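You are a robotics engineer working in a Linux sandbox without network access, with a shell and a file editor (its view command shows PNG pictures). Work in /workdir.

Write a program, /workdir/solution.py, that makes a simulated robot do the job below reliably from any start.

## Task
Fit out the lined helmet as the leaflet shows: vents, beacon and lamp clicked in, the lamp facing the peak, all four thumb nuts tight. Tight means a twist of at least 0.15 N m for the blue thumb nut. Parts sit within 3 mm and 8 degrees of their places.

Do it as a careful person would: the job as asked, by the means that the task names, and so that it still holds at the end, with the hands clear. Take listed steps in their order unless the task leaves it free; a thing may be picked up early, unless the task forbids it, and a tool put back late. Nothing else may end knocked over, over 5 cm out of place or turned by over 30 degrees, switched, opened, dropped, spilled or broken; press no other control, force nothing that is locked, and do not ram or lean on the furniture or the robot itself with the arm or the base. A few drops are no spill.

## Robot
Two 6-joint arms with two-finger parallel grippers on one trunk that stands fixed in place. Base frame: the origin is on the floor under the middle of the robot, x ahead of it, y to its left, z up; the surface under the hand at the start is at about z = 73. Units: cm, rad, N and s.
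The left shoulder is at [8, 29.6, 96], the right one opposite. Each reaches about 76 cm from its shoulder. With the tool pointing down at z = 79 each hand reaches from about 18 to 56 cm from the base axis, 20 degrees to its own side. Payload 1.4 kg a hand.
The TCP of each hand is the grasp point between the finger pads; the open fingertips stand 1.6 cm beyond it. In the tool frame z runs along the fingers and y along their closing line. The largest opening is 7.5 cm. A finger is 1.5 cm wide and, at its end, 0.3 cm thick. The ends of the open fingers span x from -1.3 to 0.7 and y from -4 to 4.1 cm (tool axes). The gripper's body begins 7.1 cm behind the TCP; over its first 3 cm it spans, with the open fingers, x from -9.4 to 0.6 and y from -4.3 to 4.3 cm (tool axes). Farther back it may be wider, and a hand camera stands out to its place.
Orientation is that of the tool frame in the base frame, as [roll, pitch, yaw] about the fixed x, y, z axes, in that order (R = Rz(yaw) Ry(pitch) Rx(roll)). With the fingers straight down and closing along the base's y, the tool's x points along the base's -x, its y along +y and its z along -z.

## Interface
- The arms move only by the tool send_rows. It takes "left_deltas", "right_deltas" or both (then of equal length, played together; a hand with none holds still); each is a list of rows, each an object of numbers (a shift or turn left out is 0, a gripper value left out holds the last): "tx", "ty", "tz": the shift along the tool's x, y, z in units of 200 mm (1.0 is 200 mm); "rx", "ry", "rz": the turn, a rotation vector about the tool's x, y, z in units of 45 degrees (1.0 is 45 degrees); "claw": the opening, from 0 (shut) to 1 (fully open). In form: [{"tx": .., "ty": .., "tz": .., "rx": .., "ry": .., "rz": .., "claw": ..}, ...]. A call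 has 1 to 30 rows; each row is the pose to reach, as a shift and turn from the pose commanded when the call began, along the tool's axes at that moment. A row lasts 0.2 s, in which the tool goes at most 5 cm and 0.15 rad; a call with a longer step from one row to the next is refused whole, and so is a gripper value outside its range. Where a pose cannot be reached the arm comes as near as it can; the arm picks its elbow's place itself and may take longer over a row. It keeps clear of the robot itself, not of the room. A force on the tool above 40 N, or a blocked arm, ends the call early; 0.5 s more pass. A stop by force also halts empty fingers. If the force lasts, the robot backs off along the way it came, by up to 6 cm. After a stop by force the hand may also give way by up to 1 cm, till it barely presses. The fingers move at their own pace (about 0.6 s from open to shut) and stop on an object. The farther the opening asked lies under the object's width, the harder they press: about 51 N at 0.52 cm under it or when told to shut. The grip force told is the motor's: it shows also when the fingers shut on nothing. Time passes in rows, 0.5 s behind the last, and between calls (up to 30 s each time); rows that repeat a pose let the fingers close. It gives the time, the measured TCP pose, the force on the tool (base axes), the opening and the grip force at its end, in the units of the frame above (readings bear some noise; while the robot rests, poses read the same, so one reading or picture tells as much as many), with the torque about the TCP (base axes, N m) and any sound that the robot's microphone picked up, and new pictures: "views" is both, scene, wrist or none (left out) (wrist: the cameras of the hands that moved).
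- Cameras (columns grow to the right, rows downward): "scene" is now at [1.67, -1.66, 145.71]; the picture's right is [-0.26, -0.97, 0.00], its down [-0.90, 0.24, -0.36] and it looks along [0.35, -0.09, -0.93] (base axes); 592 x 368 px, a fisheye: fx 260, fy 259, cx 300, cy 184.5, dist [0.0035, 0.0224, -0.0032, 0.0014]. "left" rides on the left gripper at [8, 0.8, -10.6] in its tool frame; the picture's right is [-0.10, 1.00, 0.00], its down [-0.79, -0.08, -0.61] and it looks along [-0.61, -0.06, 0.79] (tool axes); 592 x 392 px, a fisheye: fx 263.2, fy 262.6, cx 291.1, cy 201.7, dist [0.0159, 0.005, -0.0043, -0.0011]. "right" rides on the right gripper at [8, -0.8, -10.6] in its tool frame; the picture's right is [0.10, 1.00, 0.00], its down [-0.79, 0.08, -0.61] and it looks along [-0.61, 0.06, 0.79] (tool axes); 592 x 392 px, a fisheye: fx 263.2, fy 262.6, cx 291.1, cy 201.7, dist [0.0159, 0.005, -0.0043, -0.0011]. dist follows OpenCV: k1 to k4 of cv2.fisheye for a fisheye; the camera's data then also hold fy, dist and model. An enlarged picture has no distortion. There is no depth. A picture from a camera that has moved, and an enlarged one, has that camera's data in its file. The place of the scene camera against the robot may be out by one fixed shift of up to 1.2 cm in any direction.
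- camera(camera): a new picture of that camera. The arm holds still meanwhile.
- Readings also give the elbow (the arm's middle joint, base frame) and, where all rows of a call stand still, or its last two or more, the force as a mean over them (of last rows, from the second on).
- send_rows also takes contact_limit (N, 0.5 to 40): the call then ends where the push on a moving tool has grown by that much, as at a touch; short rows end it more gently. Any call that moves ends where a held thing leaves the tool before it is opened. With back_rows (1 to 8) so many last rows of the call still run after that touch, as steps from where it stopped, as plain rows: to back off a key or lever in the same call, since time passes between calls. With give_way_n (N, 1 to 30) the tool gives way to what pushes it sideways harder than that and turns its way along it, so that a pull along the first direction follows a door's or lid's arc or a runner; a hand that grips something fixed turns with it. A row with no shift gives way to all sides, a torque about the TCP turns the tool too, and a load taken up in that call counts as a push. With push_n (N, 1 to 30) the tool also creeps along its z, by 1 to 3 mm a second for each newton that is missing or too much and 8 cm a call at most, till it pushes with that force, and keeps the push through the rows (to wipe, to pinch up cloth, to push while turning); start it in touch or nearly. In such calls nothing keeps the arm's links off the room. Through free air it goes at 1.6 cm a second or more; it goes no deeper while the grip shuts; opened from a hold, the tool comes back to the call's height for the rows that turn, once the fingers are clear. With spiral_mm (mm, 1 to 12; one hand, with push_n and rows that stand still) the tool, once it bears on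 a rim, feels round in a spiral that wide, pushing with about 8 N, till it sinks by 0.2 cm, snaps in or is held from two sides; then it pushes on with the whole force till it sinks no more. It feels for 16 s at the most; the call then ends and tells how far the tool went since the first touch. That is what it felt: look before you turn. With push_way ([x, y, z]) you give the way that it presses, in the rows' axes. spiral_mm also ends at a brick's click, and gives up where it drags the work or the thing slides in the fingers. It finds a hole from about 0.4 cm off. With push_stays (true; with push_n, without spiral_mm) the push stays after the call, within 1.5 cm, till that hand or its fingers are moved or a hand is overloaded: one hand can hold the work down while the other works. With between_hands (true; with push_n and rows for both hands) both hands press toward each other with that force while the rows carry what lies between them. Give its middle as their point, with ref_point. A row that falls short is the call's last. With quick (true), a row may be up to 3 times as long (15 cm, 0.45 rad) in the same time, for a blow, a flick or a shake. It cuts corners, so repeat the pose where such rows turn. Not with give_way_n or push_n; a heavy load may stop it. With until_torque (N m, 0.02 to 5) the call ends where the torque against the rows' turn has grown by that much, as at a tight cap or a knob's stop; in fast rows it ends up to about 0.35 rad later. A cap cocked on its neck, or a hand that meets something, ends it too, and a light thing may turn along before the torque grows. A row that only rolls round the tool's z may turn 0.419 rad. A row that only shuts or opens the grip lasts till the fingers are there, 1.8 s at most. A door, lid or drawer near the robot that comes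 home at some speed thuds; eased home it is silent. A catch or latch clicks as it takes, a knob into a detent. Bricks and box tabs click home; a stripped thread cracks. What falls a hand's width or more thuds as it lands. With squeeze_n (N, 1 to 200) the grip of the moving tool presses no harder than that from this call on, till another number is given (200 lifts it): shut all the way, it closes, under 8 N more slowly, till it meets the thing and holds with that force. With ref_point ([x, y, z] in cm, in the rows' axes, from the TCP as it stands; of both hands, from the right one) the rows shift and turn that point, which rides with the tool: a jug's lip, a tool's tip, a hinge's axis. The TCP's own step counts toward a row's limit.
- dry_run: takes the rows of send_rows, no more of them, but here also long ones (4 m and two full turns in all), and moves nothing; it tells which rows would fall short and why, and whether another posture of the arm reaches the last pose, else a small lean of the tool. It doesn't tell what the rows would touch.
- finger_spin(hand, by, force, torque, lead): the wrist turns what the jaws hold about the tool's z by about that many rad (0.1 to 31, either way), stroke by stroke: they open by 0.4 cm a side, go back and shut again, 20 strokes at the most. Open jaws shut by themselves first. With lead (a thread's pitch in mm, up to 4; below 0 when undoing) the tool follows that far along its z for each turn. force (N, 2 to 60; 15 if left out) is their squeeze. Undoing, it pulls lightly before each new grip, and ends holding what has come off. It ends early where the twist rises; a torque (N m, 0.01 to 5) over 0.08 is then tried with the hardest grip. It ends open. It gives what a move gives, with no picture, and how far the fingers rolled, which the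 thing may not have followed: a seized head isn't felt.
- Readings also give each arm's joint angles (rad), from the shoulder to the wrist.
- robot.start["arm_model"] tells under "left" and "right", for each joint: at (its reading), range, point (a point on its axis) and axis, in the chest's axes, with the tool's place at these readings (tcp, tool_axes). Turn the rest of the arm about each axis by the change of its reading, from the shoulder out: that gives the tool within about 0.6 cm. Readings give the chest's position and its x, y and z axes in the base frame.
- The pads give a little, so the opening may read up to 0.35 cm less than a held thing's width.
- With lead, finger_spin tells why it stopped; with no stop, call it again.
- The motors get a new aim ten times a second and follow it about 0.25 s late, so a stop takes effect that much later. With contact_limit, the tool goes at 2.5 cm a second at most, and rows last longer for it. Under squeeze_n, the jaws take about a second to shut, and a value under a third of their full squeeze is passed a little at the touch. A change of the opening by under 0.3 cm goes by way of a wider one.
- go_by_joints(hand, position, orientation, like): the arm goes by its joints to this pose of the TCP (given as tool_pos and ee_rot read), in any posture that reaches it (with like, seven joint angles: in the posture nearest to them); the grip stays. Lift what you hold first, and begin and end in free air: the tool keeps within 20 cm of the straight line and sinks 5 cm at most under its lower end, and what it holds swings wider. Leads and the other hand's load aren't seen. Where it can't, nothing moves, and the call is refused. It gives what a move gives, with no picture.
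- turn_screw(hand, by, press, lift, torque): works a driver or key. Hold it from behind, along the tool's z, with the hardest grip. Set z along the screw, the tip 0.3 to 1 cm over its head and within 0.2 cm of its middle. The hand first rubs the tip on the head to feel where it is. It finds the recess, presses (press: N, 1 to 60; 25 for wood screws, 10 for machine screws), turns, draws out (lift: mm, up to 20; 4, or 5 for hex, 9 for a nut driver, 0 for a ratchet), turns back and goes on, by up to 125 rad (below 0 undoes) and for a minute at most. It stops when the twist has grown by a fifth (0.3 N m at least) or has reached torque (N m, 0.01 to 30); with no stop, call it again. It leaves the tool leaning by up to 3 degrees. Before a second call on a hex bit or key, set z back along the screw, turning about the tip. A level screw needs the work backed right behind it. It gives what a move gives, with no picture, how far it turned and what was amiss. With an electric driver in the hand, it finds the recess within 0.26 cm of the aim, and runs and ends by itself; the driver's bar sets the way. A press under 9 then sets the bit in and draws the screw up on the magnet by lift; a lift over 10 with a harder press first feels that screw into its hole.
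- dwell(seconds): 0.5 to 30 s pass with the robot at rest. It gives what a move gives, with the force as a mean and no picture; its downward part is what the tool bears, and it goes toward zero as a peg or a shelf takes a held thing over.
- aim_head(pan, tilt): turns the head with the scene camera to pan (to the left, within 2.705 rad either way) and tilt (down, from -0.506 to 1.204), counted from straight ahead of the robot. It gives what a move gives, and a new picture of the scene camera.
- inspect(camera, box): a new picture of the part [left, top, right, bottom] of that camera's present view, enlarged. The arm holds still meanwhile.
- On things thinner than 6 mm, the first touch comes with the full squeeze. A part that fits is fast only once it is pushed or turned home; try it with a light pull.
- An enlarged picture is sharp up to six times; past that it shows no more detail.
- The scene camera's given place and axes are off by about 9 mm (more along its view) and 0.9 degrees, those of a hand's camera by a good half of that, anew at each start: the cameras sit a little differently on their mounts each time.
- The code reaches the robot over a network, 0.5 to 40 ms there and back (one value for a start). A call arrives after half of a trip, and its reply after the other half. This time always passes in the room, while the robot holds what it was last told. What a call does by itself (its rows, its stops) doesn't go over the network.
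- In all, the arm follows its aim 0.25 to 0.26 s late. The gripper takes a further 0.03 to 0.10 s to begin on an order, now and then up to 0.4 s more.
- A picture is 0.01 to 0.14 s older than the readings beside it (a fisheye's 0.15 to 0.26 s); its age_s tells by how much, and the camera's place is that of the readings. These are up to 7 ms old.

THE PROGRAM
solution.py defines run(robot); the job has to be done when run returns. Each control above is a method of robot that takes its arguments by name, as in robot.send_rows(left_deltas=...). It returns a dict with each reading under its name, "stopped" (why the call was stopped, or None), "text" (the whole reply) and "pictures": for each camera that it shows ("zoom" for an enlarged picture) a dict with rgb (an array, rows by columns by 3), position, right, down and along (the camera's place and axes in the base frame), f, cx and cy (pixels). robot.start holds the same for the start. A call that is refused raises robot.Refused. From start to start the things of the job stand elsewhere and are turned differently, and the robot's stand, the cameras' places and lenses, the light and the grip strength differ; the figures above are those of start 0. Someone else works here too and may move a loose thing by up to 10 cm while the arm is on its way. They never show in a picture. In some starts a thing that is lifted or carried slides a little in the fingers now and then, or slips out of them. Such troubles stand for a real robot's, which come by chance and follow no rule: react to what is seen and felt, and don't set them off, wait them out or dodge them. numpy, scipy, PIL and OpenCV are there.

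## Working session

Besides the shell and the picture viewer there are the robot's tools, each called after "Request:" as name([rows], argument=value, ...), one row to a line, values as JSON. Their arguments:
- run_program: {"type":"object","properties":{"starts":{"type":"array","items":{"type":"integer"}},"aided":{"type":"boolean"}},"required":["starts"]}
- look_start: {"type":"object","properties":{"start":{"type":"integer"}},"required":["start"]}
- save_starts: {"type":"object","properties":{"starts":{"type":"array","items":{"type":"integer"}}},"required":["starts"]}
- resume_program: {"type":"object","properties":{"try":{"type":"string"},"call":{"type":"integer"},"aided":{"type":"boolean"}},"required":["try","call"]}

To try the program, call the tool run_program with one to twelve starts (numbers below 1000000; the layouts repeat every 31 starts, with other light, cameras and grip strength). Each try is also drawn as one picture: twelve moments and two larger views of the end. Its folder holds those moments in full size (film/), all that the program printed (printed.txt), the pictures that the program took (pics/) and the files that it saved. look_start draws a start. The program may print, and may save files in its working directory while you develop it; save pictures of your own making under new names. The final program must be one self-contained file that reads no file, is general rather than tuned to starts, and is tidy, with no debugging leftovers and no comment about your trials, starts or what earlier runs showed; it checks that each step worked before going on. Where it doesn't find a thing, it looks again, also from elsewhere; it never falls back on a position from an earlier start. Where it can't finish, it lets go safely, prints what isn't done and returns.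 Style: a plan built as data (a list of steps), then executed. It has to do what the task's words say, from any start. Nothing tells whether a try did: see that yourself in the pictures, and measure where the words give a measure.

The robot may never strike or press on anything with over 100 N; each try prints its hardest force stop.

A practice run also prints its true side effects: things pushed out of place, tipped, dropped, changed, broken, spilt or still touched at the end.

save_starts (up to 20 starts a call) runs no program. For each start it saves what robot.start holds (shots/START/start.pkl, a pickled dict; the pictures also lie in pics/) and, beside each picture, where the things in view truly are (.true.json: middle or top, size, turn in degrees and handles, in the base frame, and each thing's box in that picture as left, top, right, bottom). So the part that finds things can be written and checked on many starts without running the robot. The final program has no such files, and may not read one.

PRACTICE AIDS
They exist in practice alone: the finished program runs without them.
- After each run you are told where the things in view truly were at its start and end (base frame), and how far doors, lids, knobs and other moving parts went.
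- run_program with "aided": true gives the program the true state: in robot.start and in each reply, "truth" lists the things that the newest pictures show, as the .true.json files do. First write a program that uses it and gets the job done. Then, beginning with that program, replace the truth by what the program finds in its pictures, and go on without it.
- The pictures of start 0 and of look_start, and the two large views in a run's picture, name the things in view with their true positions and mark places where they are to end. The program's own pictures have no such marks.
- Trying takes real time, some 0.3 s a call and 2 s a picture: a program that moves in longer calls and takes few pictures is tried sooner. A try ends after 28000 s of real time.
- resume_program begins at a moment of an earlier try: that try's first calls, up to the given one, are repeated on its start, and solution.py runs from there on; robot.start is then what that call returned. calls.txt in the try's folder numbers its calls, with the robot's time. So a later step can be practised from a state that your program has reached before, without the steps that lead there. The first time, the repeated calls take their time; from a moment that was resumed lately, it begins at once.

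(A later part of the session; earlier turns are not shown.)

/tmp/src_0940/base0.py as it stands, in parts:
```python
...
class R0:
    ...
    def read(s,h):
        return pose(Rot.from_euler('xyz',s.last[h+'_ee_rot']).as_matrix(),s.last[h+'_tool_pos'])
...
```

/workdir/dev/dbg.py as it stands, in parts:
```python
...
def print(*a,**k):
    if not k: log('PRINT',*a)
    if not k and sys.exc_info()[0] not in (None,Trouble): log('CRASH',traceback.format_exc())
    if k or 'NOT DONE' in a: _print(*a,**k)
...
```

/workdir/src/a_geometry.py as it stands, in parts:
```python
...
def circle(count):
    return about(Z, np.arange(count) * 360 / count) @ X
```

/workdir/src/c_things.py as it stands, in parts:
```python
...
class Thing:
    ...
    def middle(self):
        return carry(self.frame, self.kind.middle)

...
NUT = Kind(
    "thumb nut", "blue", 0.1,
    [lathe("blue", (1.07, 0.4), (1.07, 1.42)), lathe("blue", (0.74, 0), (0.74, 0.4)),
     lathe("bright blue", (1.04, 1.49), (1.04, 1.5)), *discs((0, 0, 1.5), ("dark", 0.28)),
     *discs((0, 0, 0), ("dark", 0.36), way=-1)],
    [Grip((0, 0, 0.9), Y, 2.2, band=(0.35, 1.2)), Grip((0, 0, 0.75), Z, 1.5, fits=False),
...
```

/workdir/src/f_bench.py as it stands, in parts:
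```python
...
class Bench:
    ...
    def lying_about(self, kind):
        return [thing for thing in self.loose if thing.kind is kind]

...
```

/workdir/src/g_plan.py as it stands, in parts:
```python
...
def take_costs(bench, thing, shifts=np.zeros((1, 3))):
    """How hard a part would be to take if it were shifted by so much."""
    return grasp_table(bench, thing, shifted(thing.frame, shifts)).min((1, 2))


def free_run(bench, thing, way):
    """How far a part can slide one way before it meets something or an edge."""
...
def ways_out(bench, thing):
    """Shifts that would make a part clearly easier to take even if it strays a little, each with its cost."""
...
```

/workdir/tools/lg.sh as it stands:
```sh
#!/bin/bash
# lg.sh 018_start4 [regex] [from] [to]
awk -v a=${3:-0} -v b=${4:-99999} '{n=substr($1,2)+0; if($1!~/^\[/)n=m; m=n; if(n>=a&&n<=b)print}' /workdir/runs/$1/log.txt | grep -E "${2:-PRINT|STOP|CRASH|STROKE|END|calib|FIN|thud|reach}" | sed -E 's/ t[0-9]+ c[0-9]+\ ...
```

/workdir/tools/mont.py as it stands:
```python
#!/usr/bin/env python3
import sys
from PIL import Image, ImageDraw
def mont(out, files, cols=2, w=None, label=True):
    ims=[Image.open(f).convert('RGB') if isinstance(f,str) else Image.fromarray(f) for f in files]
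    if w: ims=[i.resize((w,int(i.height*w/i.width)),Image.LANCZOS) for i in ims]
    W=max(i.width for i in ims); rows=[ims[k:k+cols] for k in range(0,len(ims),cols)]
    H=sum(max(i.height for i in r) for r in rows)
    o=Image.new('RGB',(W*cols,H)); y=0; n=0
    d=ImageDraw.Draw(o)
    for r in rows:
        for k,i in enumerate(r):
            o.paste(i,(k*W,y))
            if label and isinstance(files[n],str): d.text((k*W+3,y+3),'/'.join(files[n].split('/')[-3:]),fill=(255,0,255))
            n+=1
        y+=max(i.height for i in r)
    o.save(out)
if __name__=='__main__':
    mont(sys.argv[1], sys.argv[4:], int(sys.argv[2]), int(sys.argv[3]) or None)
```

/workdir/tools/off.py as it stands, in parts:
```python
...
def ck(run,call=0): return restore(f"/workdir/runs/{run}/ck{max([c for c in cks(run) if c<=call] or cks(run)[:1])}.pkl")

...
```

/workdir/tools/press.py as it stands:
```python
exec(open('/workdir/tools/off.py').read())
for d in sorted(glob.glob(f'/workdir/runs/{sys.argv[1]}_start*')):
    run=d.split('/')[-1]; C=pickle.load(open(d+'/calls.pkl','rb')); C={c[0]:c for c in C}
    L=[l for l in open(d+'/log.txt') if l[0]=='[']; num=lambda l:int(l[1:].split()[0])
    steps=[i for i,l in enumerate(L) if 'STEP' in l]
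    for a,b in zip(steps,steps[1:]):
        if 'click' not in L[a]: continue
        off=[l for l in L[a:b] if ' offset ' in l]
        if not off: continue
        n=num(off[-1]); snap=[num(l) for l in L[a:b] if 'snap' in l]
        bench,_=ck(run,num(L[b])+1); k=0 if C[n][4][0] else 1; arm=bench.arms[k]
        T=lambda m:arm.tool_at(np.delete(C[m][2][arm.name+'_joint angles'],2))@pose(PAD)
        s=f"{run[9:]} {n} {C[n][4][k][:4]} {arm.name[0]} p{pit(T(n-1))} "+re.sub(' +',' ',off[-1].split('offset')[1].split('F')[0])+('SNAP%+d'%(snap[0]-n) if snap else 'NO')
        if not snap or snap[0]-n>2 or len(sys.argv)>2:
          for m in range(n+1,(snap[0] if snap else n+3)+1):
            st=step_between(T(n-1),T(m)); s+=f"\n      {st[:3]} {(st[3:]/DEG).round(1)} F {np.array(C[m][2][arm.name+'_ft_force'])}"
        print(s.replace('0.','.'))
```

Request:
run_program(starts=[155,156,157,158,160,162,164,165,167,168,169,170])

```text
start 155: the program ran to its end; ended at 1684 s after 1077 calls; force stops 0; side effects: none; picture: runs/025_start155/film.png
truly, at the start (base frame, cm): lamp rail middle [43.0, -31.8, 74.4], turned -87.0 degrees; helmet peak middle [47.5, -18.2, 75.7], turned -90.0 degrees; vent plug middle [26.5, 42.0, 75.1], turned -21.0 degrees; vent plug middle [40.8, 49.9, 73.9], turned 13.0 degrees; vent plug middle [44.6, 28.3, 75.1], turned 101.0 degrees; vent plug middle [52.8, 48.2, 73.9], turned -101.0 degrees; red beacon middle [57.3, 17.6, 74.7], turned 63.0 degrees; blue thumb nut middle [24.5, -33.0, 73.7], turned -163.0 degrees; blue thumb nut middle [47.3, -10.7, 74.9], turned -177.0 degrees; blue thumb nut middle [23.2, 6.5, 73.7], turned -170.0 degrees; blue thumb nut middle [51.0, -7.0, 74.9], turned -106.0 degrees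; helmet lamp middle [21.3, 25.1, 74.9], turned -119.0 degrees; lined helmet middle [42.5, 10.0, 81.9], turned -90.0 degrees; helmet kit board middle [40.0, 8.0, 74.4], turned -90.0 degrees; helmet leaflet middle [71.0, -13.4, 86.3], turned -87.0 degrees
truly, at the end (base frame, cm): lamp rail middle [42.2, 10.3, 88.2], turned 86.0 degrees; helmet peak middle [41.3, -2.3, 87.5], turned -94.0 degrees; vent plug middle [36.8, 7.9, 87.4], turned 173.0 degrees; vent plug middle [47.7, 13.1, 87.3], turned 48.0 degrees; vent plug middle [47.2, 7.1, 87.4], turned 23.0 degrees; vent plug middle [37.3, 13.9, 87.3], turned 98.0 degrees; red beacon middle [42.9, 19.7, 88.1], turned 110.0 degrees; blue thumb nut middle [37.8, 1.6, 87.9], turned -112.0 degrees; blue thumb nut middle [42.6, 14.5, 89.4], turned 91.0 degrees; blue thumb nut middle [45.4, 1.0, 87.9], turned 99.0 degrees; blue thumb nut middle [41.9, 6.1, 89.4], turned -118.0 degrees; helmet lamp middle [42.2, 10.2, 89.8], turned -94.0 degrees; lined helmet middle [42.2, 10.3, 81.9], turned -94.0 degrees; helmet kit board middle [40.0, 8.0, 74.4], turned -90.0 degrees

start 156: the program ran to its end; ended at 1960 s after 1330 calls; force stops 0; side effects: none; picture: runs/025_start156/film.png
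truly, at the start (base frame, cm): lamp rail middle [43.5, -53.1, 73.4], turned -10.0 degrees; helmet peak middle [59.5, -33.8, 75.7], turned -169.0 degrees; vent plug middle [35.2, 19.9, 75.1], turned 125.0 degrees; vent plug middle [69.0, 7.3, 73.9], turned 12.0 degrees; vent plug middle [48.6, 32.9, 73.9], turned 46.0 degrees; red beacon middle [49.0, 27.1, 75.8], turned 8.0 degrees; blue thumb nut middle [32.4, -43.6, 73.7], turned -141.0 degrees; blue thumb nut middle [38.5, -9.0, 74.9], turned 109.0 degrees; blue thumb nut middle [32.3, -9.0, 73.7], turned -23.0 degrees; blue thumb nut middle [33.6, -33.4, 73.7], turned -161.0 degrees; helmet lamp middle [49.6, 12.7, 76.1], turned 164.0 degrees; lined helmet middle [52.5, -5.0, 81.9], turned -90.0 degrees; helmet kit board middle [50.0, -7.0, 74.4], turned -90.0 degrees
truly, at the end (base frame, cm): lamp rail middle [52.4, -5.5, 88.2], turned 89.0 degrees; helmet peak middle [52.3, -18.1, 87.5], turned -91.0 degrees; vent plug middle [47.2, -8.2, 87.4], turned 40.0 degrees; vent plug middle [57.6, -8.3, 87.5], turned 144.0 degrees; vent plug middle [57.7, -2.3, 87.4], turned -107.0 degrees; vent plug middle [47.3, -2.2, 87.3], turned -93.0 degrees; red beacon middle [52.6, 4.0, 88.2], turned 86.0 degrees; blue thumb nut middle [48.5, -14.4, 87.9], turned -143.0 degrees; blue thumb nut middle [52.3, -9.6, 89.4], turned -27.0 degrees; blue thumb nut middle [52.5, -1.2, 89.4], turned -116.0 degrees; blue thumb nut middle [56.1, -14.5, 87.9], turned 175.0 degrees; helmet lamp middle [52.4, -5.6, 89.8], turned -91.0 degrees

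start 157: the program ran to its end; ended at 1891 s after 1220 calls; force stops 0; side effects: none; picture: runs/025_start157/film.png
truly, at the start (base frame, cm): lamp rail middle [37.6, -44.9, 74.6], turned -116.0 degrees; helmet peak middle [49.8, -38.1, 75.7], turned -179.0 degrees; vent plug middle [54.7, 32.7, 73.9], turned 73.0 degrees; vent plug middle [64.4, 16.9, 73.9], turned -62.0 degrees; vent plug middle [63.8, 28.8, 73.9], turned 148.0 degrees; red beacon middle [34.4, 20.6, 75.6], turned 91.0 degrees; blue thumb nut middle [26.4, -36.7, 73.7], turned 54.0 degrees; blue thumb nut middle [63.0, -12.7, 73.7], turned 126.0 degrees; blue thumb nut middle [31.6, -24.6, 74.9], turned -90.0 degrees; blue thumb nut middle [31.4, -15.7, 74.9], turned 13.0 degrees; helmet lamp middle [31.6, 7.1, 76.1], turned 8.0 degrees; lined helmet middle [47.5, -5.0, 81.9], turned -90.0 degrees; helmet kit board middle [45.0, -7.0, 74.4], turned -90.0 degrees
truly, at the end (base frame, cm): lamp rail middle [47.5, -5.5, 88.2], turned -93.0 degrees; helmet peak middle [47.0, -18.1, 87.5], turned -93.0 degrees; vent plug middle [52.9, -2.6, 87.3], turned -31.0 degrees; vent plug middle [52.6, -8.5, 87.3], turned 96.0 degrees; vent plug middle [42.2, -8.0, 87.4], turned -122.0 degrees; vent plug middle [42.5, -2.1, 87.4], turned 135.0 degrees; red beacon middle [48.0, 3.9, 88.1], turned 128.0 degrees; blue thumb nut middle [43.3, -14.3, 87.9], turned -120.0 degrees; blue thumb nut middle [47.7, -1.3, 89.4], turned 126.0 degrees; blue thumb nut middle [50.9, -14.7, 87.9], turned -118.0 degrees; blue thumb nut middle [47.3, -9.7, 89.4], turned -102.0 degrees; helmet lamp middle [47.5, -5.6, 89.8], turned -93.0 degrees; lined helmet middle [47.5, -5.5, 81.9], turned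 -93.0 degrees

start 158: the program ran to its end; ended at 2053 s after 1261 calls; force stops 0; side effects: none; picture: runs/025_start158/film.png
truly, at the start (base frame, cm): lamp rail middle [33.4, -15.1, 74.6], turned 94.0 degrees; helmet peak middle [52.5, -28.2, 75.7], turned -90.0 degrees; vent plug middle [62.2, 31.0, 73.9], turned -70.0 degrees; vent plug middle [34.1, 26.7, 75.1], turned -142.0 degrees; vent plug middle [26.6, 3.7, 73.9], turned 11.0 degrees; vent plug middle [37.2, 20.7, 75.3], turned -51.0 degrees; red beacon middle [35.7, 37.5, 74.7], turned 142.0 degrees; blue thumb nut middle [28.1, -2.4, 73.7], turned 131.0 degrees; blue thumb nut middle [26.6, -33.2, 73.7], turned -111.0 degrees; blue thumb nut middle [43.6, -41.2, 74.1], turned -18.0 degrees; helmet lamp middle [30.0, 21.5, 76.1], turned -171.0 degrees; lined helmet middle [47.5, 0.0, 81.9], turned -90.0 degrees; helmet kit board middle [45.0, -2.0, 74.4], turned -90.0 degrees
truly, at the end (base frame, cm): lamp rail middle [47.4, -0.4, 88.2], turned 91.0 degrees; helmet peak middle [47.7, -13.1, 87.5], turned -89.0 degrees; vent plug middle [42.3, -3.3, 87.4], turned -139.0 degrees; vent plug middle [52.6, 2.8, 87.4], turned 173.0 degrees; vent plug middle [42.2, 2.6, 87.4], turned -28.0 degrees; vent plug middle [52.7, -3.2, 87.4], turned 124.0 degrees; red beacon middle [47.3, 8.9, 88.1], turned -127.0 degrees; blue thumb nut middle [47.4, 3.8, 89.4], turned 140.0 degrees; blue thumb nut middle [47.5, -4.6, 89.4], turned -44.0 degrees; blue thumb nut middle [51.4, -9.4, 87.9], turned -35.0 degrees; blue thumb nut middle [43.8, -9.5, 87.9], turned -10.0 degrees; helmet lamp middle [47.4, -0.6, 89.8], turned -89.0 degrees

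start 160: the program ran to its end; ended at 1639 s after 1062 calls; force stops 0; side effects: none; picture: runs/025_start160/film.png
truly, at the start (base frame, cm): lamp rail middle [38.8, -38.0, 73.4], turned -12.0 degrees; helmet peak middle [52.5, -18.2, 75.7], turned -90.0 degrees; vent plug middle [44.2, 37.5, 75.1], turned 101.0 degrees; vent plug middle [30.3, 30.1, 75.1], turned 113.0 degrees; vent plug middle [43.9, 27.3, 75.1], turned 106.0 degrees; vent plug middle [26.6, 15.0, 73.9], turned 167.0 degrees; red beacon middle [33.3, 22.3, 75.9], turned 47.0 degrees; blue thumb nut middle [32.5, -25.7, 74.9], turned -97.0 degrees; blue thumb nut middle [46.1, -7.7, 74.9], turned 81.0 degrees; blue thumb nut middle [27.9, -21.4, 73.7], turned 81.0 degrees; blue thumb nut middle [52.8, -8.2, 74.9], turned -52.0 degrees; helmet lamp middle [60.0, 45.2, 76.1], turned 23.0 degrees; lined helmet middle [47.5, 10.0, 81.9], turned -90.0 degrees; helmet kit board middle [45.0, 8.0, 74.4], turned -90.0 degrees
truly, at the end (base frame, cm): lamp rail middle [47.3, 9.8, 88.2], turned -91.0 degrees; helmet peak middle [47.2, -2.9, 87.5], turned -91.0 degrees; vent plug middle [42.2, 13.1, 87.3], turned 2.0 degrees; vent plug middle [52.6, 12.9, 87.3], turned 139.0 degrees; vent plug middle [52.5, 6.9, 87.4], turned 48.0 degrees; vent plug middle [42.1, 7.1, 87.3], turned 147.0 degrees; red beacon middle [47.5, 19.1, 88.2], turned 161.0 degrees; blue thumb nut middle [43.4, 0.8, 87.9], turned -96.0 degrees; blue thumb nut middle [47.3, 5.6, 89.4], turned -28.0 degrees; blue thumb nut middle [51.0, 0.7, 87.9], turned 88.0 degrees; blue thumb nut middle [47.5, 14.0, 89.4], turned -161.0 degrees; helmet lamp middle [47.3, 9.7, 89.8], turned -91.0 degrees; lined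 helmet middle [47.4, 9.8, 81.9], turned -91.0 degrees

start 162: the program ran to its end; ended at 1751 s after 1157 calls; force stops 0; side effects: none; picture: runs/025_start162/film.png
truly, at the start (base frame, cm): lamp rail middle [52.0, -40.8, 73.4], turned 140.0 degrees; helmet peak middle [52.0, -19.8, 75.7], turned 162.0 degrees; vent plug middle [63.3, 35.9, 73.9], turned 116.0 degrees; vent plug middle [30.4, 17.2, 75.1], turned 3.0 degrees; vent plug middle [39.0, 42.0, 74.3], turned 7.0 degrees; red beacon middle [53.5, 46.2, 74.4], turned -151.0 degrees; blue thumb nut middle [31.6, -30.2, 74.9], turned 37.0 degrees; blue thumb nut middle [39.6, -12.4, 74.9], turned -154.0 degrees; blue thumb nut middle [29.0, -35.5, 73.7], turned -174.0 degrees; blue thumb nut middle [40.3, -22.4, 74.9], turned 35.0 degrees; helmet lamp middle [34.7, 32.1, 76.1], turned 10.0 degrees; lined helmet middle [47.5, 5.0, 81.9], turned -90.0 degrees; helmet kit board middle [45.0, 3.0, 74.4], turned -90.0 degrees
truly, at the end (base frame, cm): lamp rail middle [47.2, 4.9, 88.2], turned -92.0 degrees; helmet peak middle [47.0, -7.7, 87.5], turned -91.0 degrees; vent plug middle [42.0, 2.3, 87.4], turned 3.0 degrees; vent plug middle [52.4, 2.0, 87.3], turned 92.0 degrees; vent plug middle [52.5, 8.0, 87.3], turned -73.0 degrees; vent plug middle [42.1, 8.3, 87.4], turned -163.0 degrees; red beacon middle [47.4, 14.3, 88.1], turned 140.0 degrees; blue thumb nut middle [50.8, -4.1, 87.9], turned -65.0 degrees; blue thumb nut middle [47.3, 9.1, 89.4], turned 153.0 degrees; blue thumb nut middle [47.1, 0.7, 89.4], turned 146.0 degrees; blue thumb nut middle [43.2, -4.0, 87.9], turned -13.0 degrees; helmet lamp middle [47.2, 4.7, 89.8], turned -91.0 degrees; lined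 helmet middle [47.2, 4.9, 81.9], turned -91.0 degrees

start 164: the program ran to its end; ended at 2283 s after 1498 calls; force stops 0; side effects: none; picture: runs/025_start164/film.png
truly, at the start (base frame, cm): lamp rail middle [54.4, -35.4, 74.6], turned 32.0 degrees; helmet peak middle [55.0, -20.9, 75.7], turned -46.0 degrees; vent plug middle [45.4, 25.8, 75.3], turned -5.0 degrees; vent plug middle [35.6, 29.5, 75.1], turned -120.0 degrees; vent plug middle [66.9, 26.6, 74.1], turned -139.0 degrees; vent plug middle [44.3, 40.7, 75.1], turned 23.0 degrees; red beacon middle [73.2, 38.5, 74.4], turned -93.0 degrees; blue thumb nut middle [38.0, -7.0, 74.9], turned -74.0 degrees; blue thumb nut middle [33.0, -33.3, 73.7], turned 84.0 degrees; blue thumb nut middle [46.0, -32.6, 74.9], turned 155.0 degrees; blue thumb nut middle [36.4, -37.4, 73.7], turned -164.0 degrees; helmet lamp middle [32.5, 16.6, 74.9], turned -15.0 degrees; lined helmet middle [52.5, 5.0, 81.9], turned -90.0 degrees; helmet kit board middle [50.0, 3.0, 74.4], turned -90.0 degrees
truly, at the end (base frame, cm): lamp rail middle [52.5, 4.4, 88.2], turned 90.0 degrees; helmet peak middle [52.6, -8.3, 87.5], turned -90.0 degrees; vent plug middle [57.7, 1.6, 87.4], turned 106.0 degrees; vent plug middle [57.7, 7.6, 87.4], turned 177.0 degrees; vent plug middle [47.3, 7.5, 87.4], turned 125.0 degrees; vent plug middle [47.3, 1.5, 87.4], turned -122.0 degrees; red beacon middle [52.5, 13.7, 88.1], turned -135.0 degrees; blue thumb nut middle [52.5, 8.5, 89.4], turned -137.0 degrees; blue thumb nut middle [48.7, -4.7, 87.9], turned 17.0 degrees; blue thumb nut middle [52.5, 0.1, 89.4], turned -122.0 degrees; blue thumb nut middle [56.3, -4.6, 87.9], turned 132.0 degrees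; helmet lamp middle [52.5, 4.3, 89.8], turned -90.0 degrees

start 165: the program ran to its end; ended at 1685 s after 1107 calls; force stops 0; side effects: none; picture: runs/025_start165/film.png
truly, at the start (base frame, cm): lamp rail middle [22.2, -13.0, 73.4], turned 88.0 degrees; helmet peak middle [46.6, -31.8, 75.7], turned 157.0 degrees; vent plug middle [44.5, 32.8, 73.9], turned 58.0 degrees; vent plug middle [54.9, 28.9, 75.1], turned 133.0 degrees; vent plug middle [28.3, 8.0, 75.1], turned 70.0 degrees; vent plug middle [29.1, 26.8, 75.1], turned 77.0 degrees; red beacon middle [30.4, 34.5, 74.4], turned -7.0 degrees; blue thumb nut middle [25.2, -46.3, 73.7], turned -102.0 degrees; blue thumb nut middle [46.4, -43.2, 74.9], turned -25.0 degrees; blue thumb nut middle [32.1, -46.4, 73.7], turned 85.0 degrees; blue thumb nut middle [34.7, -24.7, 74.9], turned -174.0 degrees; helmet lamp middle [51.5, 13.8, 76.1], turned -12.0 degrees; lined helmet middle [42.5, -5.0, 81.9], turned -90.0 degrees; helmet kit board middle [40.0, -7.0, 74.4], turned -90.0 degrees
truly, at the end (base frame, cm): lamp rail middle [42.3, -5.2, 88.2], turned 88.0 degrees; helmet peak middle [41.9, -17.8, 87.5], turned -92.0 degrees; vent plug middle [37.0, -7.8, 87.4], turned 82.0 degrees; vent plug middle [37.2, -1.8, 87.3], turned 34.0 degrees; vent plug middle [47.4, -8.2, 87.3], turned -16.0 degrees; vent plug middle [47.6, -2.2, 87.4], turned -20.0 degrees; red beacon middle [42.6, 4.2, 88.2], turned -156.0 degrees; blue thumb nut middle [42.2, -9.4, 89.4], turned 146.0 degrees; blue thumb nut middle [45.8, -14.3, 87.9], turned -149.0 degrees; blue thumb nut middle [38.2, -14.1, 87.9], turned 86.0 degrees; blue thumb nut middle [42.5, -1.0, 89.4], turned -132.0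 degrees; helmet lamp middle [42.3, -5.4, 89.8], turned -92.0 degrees; lined helmet middle [42.3, -5.2, 81.9], turned -92.0 degrees

start 167: the program ran to its end; ended at 1781 s after 1162 calls; force stops 0; side effects: none; picture: runs/025_start167/film.png
truly, at the start (base frame, cm): lamp rail middle [32.0, -39.0, 74.6], turned -90.0 degrees; helmet peak middle [42.9, -37.1, 75.7], turned -167.0 degrees; vent plug middle [52.1, 20.7, 73.9], turned 177.0 degrees; vent plug middle [51.4, -15.9, 73.9], turned 4.0 degrees; vent plug middle [21.1, 10.0, 75.1], turned 94.0 degrees; vent plug middle [52.0, 0.6, 73.9], turned -28.0 degrees; red beacon middle [65.8, 14.2, 74.7], turned -33.0 degrees; blue thumb nut middle [17.7, -41.7, 73.7], turned 100.0 degrees; blue thumb nut middle [36.0, -49.1, 74.9], turned -87.0 degrees; blue thumb nut middle [19.4, -53.2, 73.7], turned 156.0 degrees; blue thumb nut middle [21.1, -26.8, 74.9], turned 13.0 degrees; helmet lamp middle [20.5, 15.1, 76.1], turned -69.0 degrees; lined helmet middle [37.5, -10.0, 81.9], turned -90.0 degrees; helmet leaflet middle [65.9, -35.7, 86.3], turned -87.0 degrees; helmet kit board middle [35.0, -12.0, 74.4], turned -90.0 degrees
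truly, at the end (base frame, cm): lamp rail middle [37.2, -9.9, 88.2], turned 89.0 degrees; helmet peak middle [37.0, -22.6, 87.5], turned -91.0 degrees; vent plug middle [32.0, -6.6, 87.4], turned 82.0 degrees; vent plug middle [42.4, -6.8, 87.4], turned -92.0 degrees; vent plug middle [31.9, -12.6, 87.4], turned 47.0 degrees; vent plug middle [42.3, -12.8, 87.4], turned -46.0 degrees; red beacon middle [37.3, -0.5, 88.2], turned 3.0 degrees; blue thumb nut middle [33.2, -18.8, 87.9], turned -29.0 degrees; blue thumb nut middle [40.8, -19.0, 87.9], turned -158.0 degrees; blue thumb nut middle [37.1, -14.1, 89.4], turned 147.0 degrees; blue thumb nut middle [37.2, -5.7, 89.4], turned 132.0 degrees; helmet lamp middle [37.1, -10.1, 89.8], turned -91.0 degrees; lined helmet middle [37.1, -9.9, 81.9], turned -91.0 degrees; helmet kit board middle [35.0, -11.9, 74.4], turned -90.0 degrees

start 168: the program ran to its end; ended at 1843 s after 1102 calls; force stops 0; side effects: none; picture: runs/025_start168/film.png
truly, at the start (base frame, cm): lamp rail middle [25.7, -29.4, 74.6], turned 42.0 degrees; helmet peak middle [43.5, -10.4, 75.7], turned -93.0 degrees; vent plug middle [24.2, 34.0, 75.1], turned 102.0 degrees; vent plug middle [22.3, 38.8, 75.1], turned 167.0 degrees; vent plug middle [45.2, 27.6, 75.1], turned 94.0 degrees; vent plug middle [36.6, 30.1, 75.1], turned 88.0 degrees; red beacon middle [21.3, 45.2, 75.9], turned 167.0 degrees; blue thumb nut middle [17.2, 3.4, 73.7], turned -92.0 degrees; blue thumb nut middle [16.7, -28.4, 73.7], turned -92.0 degrees; blue thumb nut middle [21.2, -17.5, 74.9], turned -178.0 degrees; blue thumb nut middle [36.6, -32.2, 73.7], turned -54.0 degrees; lined helmet middle [37.5, 10.0, 81.9], turned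 -90.0 degrees; helmet kit board middle [35.0, 8.0, 74.4], turned -90.0 degrees; helmet leaflet middle [72.7, -16.2, 86.3], turned -106.0 degrees
truly, at the end (base frame, cm): lamp rail middle [37.8, 10.1, 88.2], turned 90.0 degrees; helmet peak middle [37.7, -2.6, 87.5], turned -91.0 degrees; vent plug middle [32.6, 7.3, 87.3], turned -41.0 degrees; vent plug middle [32.7, 13.3, 87.4], turned 146.0 degrees; vent plug middle [43.0, 7.2, 87.3], turned 2.0 degrees; vent plug middle [43.1, 13.2, 87.4], turned 16.0 degrees; red beacon middle [37.9, 19.5, 88.1], turned -150.0 degrees; blue thumb nut middle [37.9, 14.3, 89.4], turned -12.0 degrees; blue thumb nut middle [16.7, -39.6, 73.7], turned -105.0 degrees; blue thumb nut middle [41.5, 1.0, 87.9], turned -41.0 degrees; blue thumb nut middle [37.8, 5.9, 89.4], turned 12.0 degrees; helmet lamp middle [37.8, 10.0, 89.8], turned -91.0 degrees; lined helmet middle [37.8, 10.1, 81.9], turned -91.0 degrees; helmet kit board middle [35.0, 8.0, 74.4], turned -90.0 degrees
NOT DONE screw the peak's near thumb nut tight

start 169: the program ran to its end; ended at 2270 s after 1526 calls; force stops 0; side effects: none; picture: runs/025_start169/film.png
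truly, at the start (base frame, cm): lamp rail middle [38.7, -44.1, 74.3], turned 112.0 degrees; helmet peak middle [62.5, -38.2, 75.7], turned -90.0 degrees; vent plug middle [69.4, 20.4, 75.1], turned 171.0 degrees; vent plug middle [55.0, 13.2, 75.5], turned -91.0 degrees; vent plug middle [74.3, -0.9, 73.9], turned 177.0 degrees; vent plug middle [50.4, 8.4, 75.1], turned 27.0 degrees; red beacon middle [53.8, 24.6, 75.9], turned -132.0 degrees; blue thumb nut middle [46.5, -39.1, 74.9], turned -8.0 degrees; blue thumb nut middle [48.5, -47.6, 74.9], turned 108.0 degrees; blue thumb nut middle [42.2, -23.5, 74.9], turned 110.0 degrees; blue thumb nut middle [60.9, -46.5, 74.9], turned -152.0 degrees; helmet lamp middle [36.5, -7.1, 74.7], turned -87.0 degrees; lined helmet middle [57.5, -10.0, 81.9], turned -90.0 degrees; helmet kit board middle [55.0, -12.0, 74.4], turned -90.0 degrees
truly, at the end (base frame, cm): lamp rail middle [57.4, -10.0, 88.2], turned -92.0 degrees; helmet peak middle [56.8, -22.7, 87.5], turned -92.0 degrees; vent plug middle [62.6, -7.1, 87.3], turned -162.0 degrees; vent plug middle [52.2, -6.6, 87.4], turned -125.0 degrees; vent plug middle [52.0, -12.6, 87.4], turned 106.0 degrees; vent plug middle [62.4, -13.1, 87.4], turned 13.0 degrees; red beacon middle [57.7, -0.7, 88.1], turned -63.0 degrees; blue thumb nut middle [53.1, -18.9, 87.9], turned -9.0 degrees; blue thumb nut middle [60.7, -19.2, 87.9], turned 151.0 degrees; blue thumb nut middle [57.5, -5.8, 89.4], turned 142.0 degrees; blue thumb nut middle [57.1, -14.2, 89.4], turned -163.0 degrees; helmet lamp middle [57.4, -10.2, 89.8], turned -92.0 degrees

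start 170: the program ran to its end; ended at 1832 s after 1163 calls; force stops 0; side effects: none; picture: runs/025_start170/film.png
truly, at the start (base frame, cm): lamp rail middle [31.8, -42.0, 74.3], turned -88.0 degrees; helmet peak middle [43.4, -35.0, 75.7], turned -158.0 degrees; vent plug middle [23.2, 25.8, 75.1], turned 164.0 degrees; vent plug middle [27.2, 39.8, 73.9], turned -109.0 degrees; vent plug middle [23.1, 34.8, 75.1], turned -88.0 degrees; red beacon middle [36.1, 37.6, 74.7], turned 75.0 degrees; blue thumb nut middle [24.2, -10.0, 74.9], turned -100.0 degrees; blue thumb nut middle [42.3, -21.9, 74.9], turned -114.0 degrees; blue thumb nut middle [37.0, -24.1, 74.9], turned -177.0 degrees; blue thumb nut middle [23.4, -16.2, 74.9], turned 91.0 degrees; helmet lamp middle [30.6, 19.9, 76.1], turned 88.0 degrees; lined helmet middle [37.5, 0.0, 81.9], turned -90.0 degrees; helmet kit board middle [35.0, -2.0, 74.4], turned -90.0 degrees
truly, at the end (base frame, cm): lamp rail middle [37.1, 0.4, 88.2], turned 85.0 degrees; helmet peak middle [36.0, -12.1, 87.5], turned -95.0 degrees; vent plug middle [32.3, 4.2, 87.4], turned 78.0 degrees; vent plug middle [42.6, 3.2, 87.3], turned 165.0 degrees; vent plug middle [31.7, -1.8, 87.4], turned 100.0 degrees; vent plug middle [42.0, -2.8, 87.3], turned 105.0 degrees; red beacon middle [38.0, 9.8, 88.1], turned -4.0 degrees; blue thumb nut middle [36.7, -3.7, 89.4], turned 117.0 degrees; blue thumb nut middle [37.5, 4.7, 89.4], turned -39.0 degrees; blue thumb nut middle [32.5, -8.1, 87.9], turned 110.0 degrees; blue thumb nut middle [40.0, -8.8, 87.9], turned -27.0 degrees; helmet lamp middle [37.1, 0.3, 89.8], turned -96.0 degrees; lined helmet middle [37.1, 0.5, 81.9], turned -95.0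 degrees
```

```bash
cd /workdir; cp -r src /tmp/src_1100; for d in runs/025_*; do echo "== $d snaps $(grep -c snap $d/log.txt) "; grep -E "PRINT|REPRESS|STOP|CRASH|pop|thud|slid|slip" $d/log.txt | cut -c1-170; done; python3 tools/press.py 025 | tail -30 | cut -c1-200
```

```text
== runs/025_start155 snaps 6 
[632 t985 c86] PRINT screw the rail's front thumb nut tight: the helmet is not made out from the hand
== runs/025_start156 snaps 6 
[361 t522 c86] REPRESS
== runs/025_start157 snaps 6 
== runs/025_start158 snaps 6 
== runs/025_start160 snaps 6 
== runs/025_start162 snaps 6 
== runs/025_start164 snaps 6 
== runs/025_start165 snaps 6 
== runs/025_start167 snaps 6 
[1092 t1691 c130] PRINT click in the lamp, facing the peak: the lamp is not where it was
== runs/025_start168 snaps 6 
[218 t454 c166] STOP stopped in row 11 (right hand): the held thing left the tool; the commanded pose is now the measured one
[218 t454 c166] PRINT bring every part within reach: the right arm was stopped: stopped in row 11 (right hand): the held thing left the tool; the commanded pose is now th
[1028 t1720 c280] PRINT screw the peak's near thumb nut tight: no hand can take the thumb nut
[1036 t1740 c292] PRINT screw the peak's near thumb nut tight: no hand can take the thumb nut
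[1042 t1754 c305] PRINT screw the peak's near thumb nut tight: no hand can take the thumb nut
[1048 t1769 c317] PRINT screw the peak's near thumb nut tight: no hand can take the thumb nut
[1048 t1769 c317] PRINT NOT DONE screw the peak's near thumb nut tight
== runs/025_start169 snaps 6 
[348 t600 c127] STOP stopped in row 6 (right hand): the arm was blocked; the commanded pose is now the measured one
== runs/025_start170 snaps 6 
155 130 vent l p16  [ .01 -.02 -.57] SNAP+1
155 163 vent l p11  [ .01 -.01 -.58] SNAP+1
155 193 vent l p0  [ .02 -.01 -.59] SNAP+1
155 227 vent l p10  [-.04 -.03 -.54] SNAP+2
155 262 beac l p21  [-.17 .03 -.4 ] SNAP+2
155 1062 lamp l p-41  [ . .01 -.61] SNAP+1
156 186 vent r p30  [ .01 .02 -.54] SNAP+1
156 221 vent r p34  [ .06 .03 -.56] SNAP+2
156 258 vent r p29  [ .06 -.02 -.63] SNAP+1
156 297 vent l p25  [-.02 -.02 -.56] SNAP+2Traceback (most recent call last):
  File "/workdir/tools/press.py", line 16, in <module>
    st=step_between(T(n-1),T(m)); s+=f"\n      {st[:3]} {(st[3:]/DEG).round(1)} F {np.array(C[m][2][arm.name+'_ft_force'])}"
                           ~^^^
  File "/workdir/tools/press.py", line 12, in <lambda>
    T=lambda m:arm.tool_at(np.delete(C[m][2][arm.name+'_joint angles'],2))@pose(PAD)
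                                     ~~~~~~~^^^^^^^^^^^^^^^^^^^^^^^^^^
KeyError: 'left_joint angles'
```

```bash
cd /workdir && W=230 tools/lg.sh 025_start168 . 100 250 | grep -v "still" | cut -c1-230 | head -130
```

```text
[101] locate nut [-16.47 -27.36 2.03] tilt 0 yaw 5 sup .71 n111 o31
[101] learn right [-16.35 -27.55 1.96] err [-.12 .18 .06] after [-.09 .07 .02] rms .045
[104] locate nut [-.86 -42.49 .69] tilt 1 yaw -1 sup .92 n111 o32
[104] learn right [-.92 -42.24 .76] err [.05 -.25 -.07] after [.04 -.17 -.07] rms .049
[105] STEP bring every part within reach
[105] SEARCH ['nut']
[106] helmet [-.03 -.02 .01 .01 -.02 -0.] sup .97 n273 o33
[116] locate nut [-21.17 -38.5 .43] tilt 0 yaw 132 sup .75 n89 o34
[121] locate nut [-20.36 -6.51 .76] tilt 1 yaw 1 sup .83 n89 o35
[121] SHOVE? nut [-20.8 -38.18 .71] tilt 0 yaw 132 [('l', False), ('r', False)] [5. -8.66 1.82] [1.6 2.77 2.03] right [-0. -3. 0.] z [-.77 .04 -.63] cost 2.1
[121] SHOVE? nut [-20.8 -38.18 .71] tilt 0 yaw 132 [('l', True)] [5. -8.66 1.82] [1.6 2.77 2.03] left [-0. -5. 0.] z [-.24 -.52 -.82] cost 4.8
[121] SHOVE? nut [-20.8 -38.18 .71] tilt 0 yaw 132 [('l', True)] [5. -8.66 1.82] [1.6 2.77 2.03] left [-0. -5. 0.] z [-.33 -.63 -.7] cost 3.6
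[121] SHOVE? nut [-20.8 -38.18 .71] tilt 0 yaw 132 [('r', True)] [5. -8.66 1.82] [1.6 2.77 2.03] right [-0. -1.5 0.] z [-.39 .86 -.31] cost 10.2
[121] SHOVE? nut [-20.8 -38.18 .71] tilt 0 yaw 132 [('r', True)] [5. -8.66 1.82] [1.6 2.77 2.03] right [-0. -5. 0.] z [-.48 .73 -.49] cost 8.6
[121] SHOVE? nut [-20.8 -38.18 .71] tilt 0 yaw 132 [('l', False), ('r', False)] [5. -8.66 1.82] [1.6 2.77 2.03] right [-0. -3. 0.] z [-.78 -.01 -.63] cost 2.1
[122] grip [0] {} .0
[123] vantage [2.23 -1.45 1.35 -2.87 .24 -4.52]
[126] locate nut [-20.87 -38.31 .79] tilt 0 yaw 106 sup .72 n126 o36
[130] SHOVING [-.12 -.01 .07 -.14 .18 -.2] F [.3 -1. 1.7] s130
[131] SHOVING [-.08 .02 .02 0. .01 -.08] F [-.3 .9 .5] s131
[135] vantage [1.1 .55 .07 -.04 1.06 3.]
[138] locate nut [-20.96 -41.07 .77] tilt 0 yaw 150 sup .69 n123 o37
[138] SHOVE? nut [-20.97 -41.07 .75] tilt 0 yaw 132 [('l', False), ('r', False)] [2.4 -4.16 1.31] [-0. -20. 2.85] right [-0. -3. 0.] z [-.76 -.01 -.65] cost 2.7
[139] grip [0] {} .0
[139] vantage [.85 .7 -.79 .03 -4.8 -3.22]
[142] locate nut [-20.91 -41.09 .77] tilt 0 yaw -9 sup .70 n126 o38
[145] SHOVING [-.21 -0. .08 -.03 .36 -.03] F [.7 .5 1.1] s145
[146] SHOVING [-.12 .04 .06 .21 .4 .01] F [.4 .7 .2] s146
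[150] vantage [1.5 -.32 2.15 -2.8 .95 .46]
[153] locate nut [-20.83 -43.89 .77] tilt 1 yaw 20 sup .72 n126 o39
[153] SHOVE? nut [-20.85 -43.88 .75] tilt 0 yaw 132 [('l', False), ('r', False)] [1.6 -2.77 .91] [2.77 -1.6 1.03] right [-0. -3. 0.] z [-.76 0. -.65] cost 2.2
[154] grip [0] {} .0
[154] vantage [1.64 -.16 .58 -1. 4.95 -2.64]
[157] locate nut [-20.89 -43.89 .76] tilt 0 yaw 137 sup .71 n123 o40
[160] SHOVING [-.24 .01 0. -.28 .44 -.09] F [-.2 -.4 .5] s160
[161] SHOVING [.18 -.02 -.09 .07 -.38 -.18] F [.6 .5 -1.7] s161
[165] vantage [1.04 .07 .12 -.79 3.37 -2.05]
[168] locate nut [-20.88 -46.8 .76] tilt 0 yaw 162 sup .72 n124 o41
[168] SHOVE? nut [-20.88 -46.8 .75] tilt 0 yaw 132 [('l', False), ('r', False)] [1.73 -1. .71] [2. 0. .73] right [-0. -3. 0.] z [-.74 -.01 -.68] cost 2.1
[169] grip [0] {} .0
[169] vantage [2.01 .28 1.59 2.42 -3.27 5.27]
[172] locate nut [-20.77 -46.8 .79] tilt 0 yaw 3 sup .70 n126 o42
[175] SHOVING [-.22 .01 -.02 -.12 .27 .07] F [-1.2 .8 2.4] s175
[176] SHOVING [.07 .01 -.01 .18 -.16 -.14] F [.6 1. -1.2] s176
[180] vantage [.74 -.47 -.7 -1.22 -4.18 -4.76]
[183] locate nut [-20.82 -49.69 .79] tilt 0 yaw 150 sup .70 n128 o43
[183] SHOVE? nut [-20.86 -49.67 .75] tilt 0 yaw 132 [('l', False), ('r', False)] [1.73 1. .71] [2. 0. .71] cost inf
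[183] SHOVE? nut [-20.86 -49.67 .75] tilt 0 yaw 132 [('l', False), ('r', False)] [1.73 1. .71] [2. 0. .71] cost inf
[183] SHOVE? nut [-20.86 -49.67 .75] tilt 0 yaw 132 [('l', True)] [1.73 1. .71] [2. 0. .71] cost inf
[183] SHOVE? nut [-20.86 -49.67 .75] tilt 0 yaw 132 [('l', True)] [1.73 1. .71] [2. 0. .71] cost inf
[183] SHOVE? nut [-20.86 -49.67 .75] tilt 0 yaw 132 [('r', True)] [1.73 1. .71] [2. 0. .71] cost inf
[183] SHOVE? nut [-20.86 -49.67 .75] tilt 0 yaw 132 [('r', True)] [1.73 1. .71] [2. 0. .71] cost inf
[183] SHOVE? nut [-20.86 -49.67 .75] tilt 0 yaw 132 [('l', False), ('r', False)] [1.73 1. .71] [2. 0. .71] cost inf
[183] SHOVE? nut [-20.36 -6.51 .77] tilt 1 yaw 1 [('l', False), ('r', False)] [-0. -10. 2.] [1.6 -2.77 4.09] left [0. 3. 0.] z [-.57 .07 -.82] cost 5.5
[183] SHOVE? nut [-20.36 -6.51 .77] tilt 1 yaw 1 [('l', True)] [-0. -10. 2.] [1.6 -2.77 4.09] left [-0. -1.5 0.] z [-.11 .28 -.95] cost 6.2
[183] SHOVE? nut [-20.36 -6.51 .77] tilt 1 yaw 1 [('l', True)] [-0. -10. 2.] [1.6 -2.77 4.09] left [-0. -5. 0.] z [-.18 .04 -.98] cost 3.5
[183] SHOVE? nut [-20.36 -6.51 .77] tilt 1 yaw 1 [('r', True)] [-0. -10. 2.] [1.6 -2.77 4.09] right [0. 1.5 0.] z [-.26 .4 -.88] cost 10.5
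[183] SHOVE? nut [-20.36 -6.51 .77] tilt 1 yaw 1 [('r', True)] [-0. -10. 2.] [1.6 -2.77 4.09] right [-0. -5. 0.] z [-.59 .73 -.35] cost 3.1
[183] PLAN rail [-11.89 -39.43 1.65] tilt 0 yaw 42 right w3.2 cost 13.7 pitch 0->-0 REST rail [5. -52.5 .45] tilt 0 yaw 0
[183] PLAN rail [-11.89 -39.43 1.65] tilt 0 yaw 42 right w3.2 cost 13.7 pitch 0->-0 REST rail [5. -52.5 .45] tilt 0 yaw 0
[186] locate rail [-11.79 -39.37 1.58] tilt 2 yaw 43 sup .87 n105 o44
[186] learn right [-11.89 -39.43 1.65] err [.1 .06 -.07] after [.07 .04 -.06] rms .051
[188] refit [.03 .01 -.03 .14 -.1 .1] sup .84 n114 o45
[190] refit [0. -.02 -.02 .12 -.08 -.1] sup .84 n111 o46
[191] grip [0] {'squeeze': 12} 3.19
[192] grip [0] {} 3.13
[195] refit [-0. 0. -0. -0. 0. 0.] sup .60 n98 o47
[195] refit [-.09 .01 -.05 -.28 -.77 .06] sup .77 n97 o48
[201] grip [3.6] {} 3.55
[202] grip [5.1] {} 5.15
[204] PLAN rail [5. -52.5 .45] tilt 0 yaw -0 right w3.2 cost 9.2 pitch 45->180 seat rail [-2.44 0. 4.27] tilt 135 yaw 180
[207] locate rail [5.2 -52.62 .37] tilt 0 yaw -0 sup .86 n80 o49
[209] refit [.23 .14 -.02 -.06 .14 .06] sup .80 n83 o50
[211] refit [.12 .05 .01 -.02 .1 .18] sup .78 n80 o51
[212] grip [0] {'squeeze': 12} 3.17
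[213] grip [0] {} 3.13
[216] refit [0. -0. 0. -0. 0. -0.] sup .37 n77 o52
[216] refit [-.04 .03 -.08 -.35 -.04 -.16] sup .69 n77 o53
[216] refit [-.48 .08 -.17 2.06 4.13 2.09] sup .43 n57 o54
[216] refit [-.1 -.07 -2.78 .59 -48.26 .05] sup .18 n98 o55
[216] refit [1.23 -1.14 .81 -0. 24. 0.] sup .00 n0 o56
[216] refit [1.2 -1.66 .78 -0. 54. 0.] sup .00 n0 o57
[216] SHOVE? nut [-20.36 -6.51 .77] tilt 1 yaw 1 [('r', True)] [-0. -10. 2.] [1.6 -2.77 4.09] right [-0. -5. 0.] z [-.59 .7 -.4] cost 3.1
[217] grip [0] {} 3.13
[217] vantage [1.85 -3.82 1.63 -28.12 5.35 5.72]
[218] STOP stopped in row 11 (right hand): the held thing left the tool; the commanded pose is now the measured one
[218] PRINT bring every part within reach: the right arm was stopped: stopped in row 11 (right hand): the held thing left the tool; the commanded pose is now the measured one
[224] helmet [0. -0. .01 .01 -.02 0.] sup .97 n273 o58
[228] locate rail [1.96 -45.69 .96] tilt 1 yaw -166 sup .95 n78 o59
[228] SHOVE? nut [-20.86 -49.67 .75] tilt 0 yaw 132 [('l', False), ('r', False)] [2. 0. .71] [1.73 1. .71] cost inf
[228] SHOVE? nut [-20.86 -49.67 .75] tilt 0 yaw 132 [('l', True)] [2. 0. .71] [1.73 1. .71] cost inf
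[228] SHOVE? nut [-20.86 -49.67 .75] tilt 0 yaw 132 [('l', True)] [2. 0. .71] [1.73 1. .71] cost inf
[228] SHOVE? nut [-20.86 -49.67 .75] tilt 0 yaw 132 [('r', True)] [2. 0. .71] [1.73 1. .71] cost inf
[228] SHOVE? nut [-20.86 -49.67 .75] tilt 0 yaw 132 [('r', True)] [2. 0. .71] [1.73 1. .71] cost inf
[228] SHOVE? nut [-20.86 -49.67 .75] tilt 0 yaw 132 [('l', False), ('r', False)] [2. 0. .71] [1.73 1. .71] cost inf
[228] SHOVE? nut [-20.36 -6.51 .77] tilt 1 yaw 1 [('l', False), ('r', False)] [-0. -10. 2.] [1.6 -2.77 4.09] left [0. 3. 0.] z [-.58 .13 -.81] cost 5.5
[228] SHOVE? nut [-20.36 -6.51 .77] tilt 1 yaw 1 [('l', True)] [-0. -10. 2.] [1.6 -2.77 4.09] left [-0. -1.5 0.] z [-.15 .33 -.93] cost 6.0
[228] SHOVE? nut [-20.36 -6.51 .77] tilt 1 yaw 1 [('l', True)] [-0. -10. 2.] [1.6 -2.77 4.09] left [-0. -5. 0.] z [-.03 .09 -1.] cost 3.1
[228] SHOVE? nut [-20.36 -6.51 .77] tilt 1 yaw 1 [('r', True)] [-0. -10. 2.] [1.6 -2.77 4.09] right [-0. -5. 0.] z [-.57 .76 -.31] cost 3.5
[228] SHOVE? nut [-20.36 -6.51 .77] tilt 1 yaw 1 [('r', True)] [-0. -10. 2.] [1.6 -2.77 4.09] right [-0. -5. 0.] z [-.58 .7 -.4] cost 3.1
[228] PLAN rail [2.17 -45.89 .55] tilt 1 yaw -166 right w3.2 cost 9.8 pitch 34->-180 seat rail [-2.97 0. 3.79] tilt 145 yaw -0
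[228] PLAN rail [2.17 -45.89 .55] tilt 1 yaw -166 right w3.2 cost 9.8 pitch 34->-180 seat rail [-2.97 0. 3.79] tilt 145 yaw -0
[232] locate rail [2.15 -45.97 .36] tilt 0 yaw -166 sup .87 n88 o60
[232] learn right [2.17 -45.89 .55] err [-.01 -.08 -.2] after [0. -.05 -.14] rms .052
[234] refit [.17 .14 .08 -.02 .04 .27] sup .84 n90 o61
[236] refit [-.12 -.01 .01 .03 .06 -.03] sup .82 n88 o62
[237] grip [0] {'squeeze': 12} 3.17
[238] grip [0] {} 3.11
[241] refit [-0. 0. -0. -0. 0. -0.] sup .58 n83 o63
[241] refit [.12 .02 -.16 -.28 .27 -.14] sup .64 n83 o64
[241] refit [-.56 -.25 -.61 2.17 -8.83 1.43] sup .42 n77 o65
[241] refit [.39 -.13 .93 -16.34 40.1 -3.9] sup .00 n0 o66
[241] refit [2.29 .12 1.42 -2.27 51.47 20.25] sup .00 n0 o67
[241] refit [1.17 -1.65 .83 -0. 48. -0.] sup .00 n0 o68
[241] SHOVE? nut [-20.36 -6.51 .77] tilt 1 yaw 1 [('r', True)] [-0. -10. 2.] [1.6 -2.77 4.09] right [-0. -5. 0.] z [-.57 .76 -.3] cost 3.5
[242] grip [0] {} 3.11
[242] vantage [4.36 -5.95 7.7 4.21 11.06 -11.73]
[245] locate nut [-20.54 -6.47 .82] tilt 0 yaw -3 sup .78 n74 o69
[248] SHOVING [-.05 -.1 .32 .73 .53 -.12] F [.1 -.6 1.9] s248
[249] SHOVING [0. .03 -.03 .07 -.09 .09] F [-2.4 .8 .9] s249
```

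```bash
cd /workdir && ls runs/025_start168/ck* | tr '\n' ' ' | sed 's/runs.025_start168.//g'; cat > /tmp/b.py <<'E'
exec(open('/workdir/tools/off.py').read())
b,_=ck('025_start168',183)
for t in b.lying_about(NUT): print(t.middle)
t=min(b.lying_about(NUT),key=lambda t:t.middle[1])
ys=np.arange(-61,-20,2.)
print(ys)
for dx in (-.3,0,0.3,0.8,1.6):
    print(dx,take_costs(b,t,np.c_[ys*0+dx,ys-t.middle[1],ys*0]).round(1))
print(ways_out(b,t)); print([free_run(b,t,w) for w in circle(12)])
E
OMP_NUM_THREADS=1 timeout 570 python3 /tmp/b.py 2>&1 | cut -c1-600;  W=230 tools/lg.sh 025_start168 'SHOV|PLAN.*nut|PRINT' 249 1030 | cut -c1-200 | head -40
```

```text
ck1028.pkl ck1036.pkl ck1042.pkl ck1048.pkl ck105.pkl ck1050.pkl ck1095.pkl ck183.pkl ck228.pkl ck266.pkl ck303.pkl ck337.pkl ck371.pkl ck415.pkl ck452.pkl ck497.pkl ck533.pkl ck651.pkl ck689.pkl ck808.pkl ck874.pkl ck910.pkl [ -0.93 -42.39   0.75]
[-16.46 -27.47   1.95]
[-20.86 -49.67   0.75]
[-20.36  -6.51   0.77]
[-61. -59. -57. -55. -53. -51. -49. -47. -45. -43. -41. -39. -37. -35. -33. -31. -29. -27. -25. -23. -21.]
-0.3 [0.3 0.4 0.5 2.8 inf inf inf inf inf inf inf inf inf inf inf inf inf inf inf inf inf]
0 [0.4 0.4 0.5 1.3 inf inf inf inf inf inf inf inf inf inf inf inf inf inf inf inf inf]
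0.3 [0.4 0.4 0.5 1.2 inf inf inf inf inf inf inf inf inf inf inf inf inf 4.  inf 1.6 1.1]
0.8 [0.4 0.4 0.5 0.7 0.8 0.8 0.8 1.1 3.7 inf inf inf 3.3 1.7 1.7 2.1 3.2 1.7 2.7 0.8 0.6]
1.6 [0.4 0.4 0.5 0.5 0.5 0.5 0.5 0.5 1.3 2.9 inf 3.5 1.5 1.1 0.7 1.  2.1 0.9 2.3 0.7 0.6]
[(0.7120604092387239, array([1.73, 1.  , 0.  ])), (0.7120607926669946, array([2., 0., 0.])), (0.7120808120644746, array([ 1.73, -1.  ,  0.  ])), (0.8621003652008457, array([ 1.6 , -2.77,  0.  ])), (0.8831213414905753, array([1.  , 1.73, 0.  ]))]
[21.75, 17.25, 7.0, 21.75, 2.5, 1.0, 0.75, 1.0, 2.5, 11.5, 13.5, 21.75]
[249] SHOVING [0. .03 -.03 .07 -.09 .09] F [-2.4 .8 .9] s249
[256] SHOVE? nut [-19.37 -11.14 .75] tilt 0 yaw 1 [('r', True)] cost inf
[497] PLAN nut [-19.37 -11.14 .75] tilt 0 yaw 1 left w2.2 cost 2.5 pitch -15->-15 seat nut [-0. 4.2 16.45] tilt 0 yaw 90
[651] PLAN nut [-.93 -42.39 .75] tilt 0 yaw 7 right w2.2 cost .9 pitch 20->20 seat nut [0. -4.2 16.45] tilt 0 yaw 105
[651] PLAN nut [-16.46 -27.47 1.95] tilt 0 yaw 123 left w2.2 cost 1.5 pitch -10->-10 seat nut [-0. -4.2 16.45] tilt 0 yaw -45
[651] PLAN none nut [-20.86 -49.67 .75] tilt 0 yaw 132
[874] PLAN nut [-16.46 -27.47 1.95] tilt 0 yaw 123 left w2.2 cost 1.5 pitch -10->-10 seat nut [3.8 -9. 14.95] tilt 0 yaw -60
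[874] PLAN none nut [-20.86 -49.67 .75] tilt 0 yaw 132
[1028] PLAN none nut [-20.86 -49.67 .75] tilt 0 yaw 132
[1028] SHOVE? nut [-20.86 -49.67 .75] tilt 0 yaw 132 [('l', False), ('r', False)] [2. 0. .72] [1.73 1. .74] cost inf
[1028] SHOVE? nut [-20.86 -49.67 .75] tilt 0 yaw 132 [('l', False), ('r', False)] [2. 0. .72] [1.73 1. .74] cost inf
[1028] PRINT screw the peak's near nut tight: no hand can take the nut
```

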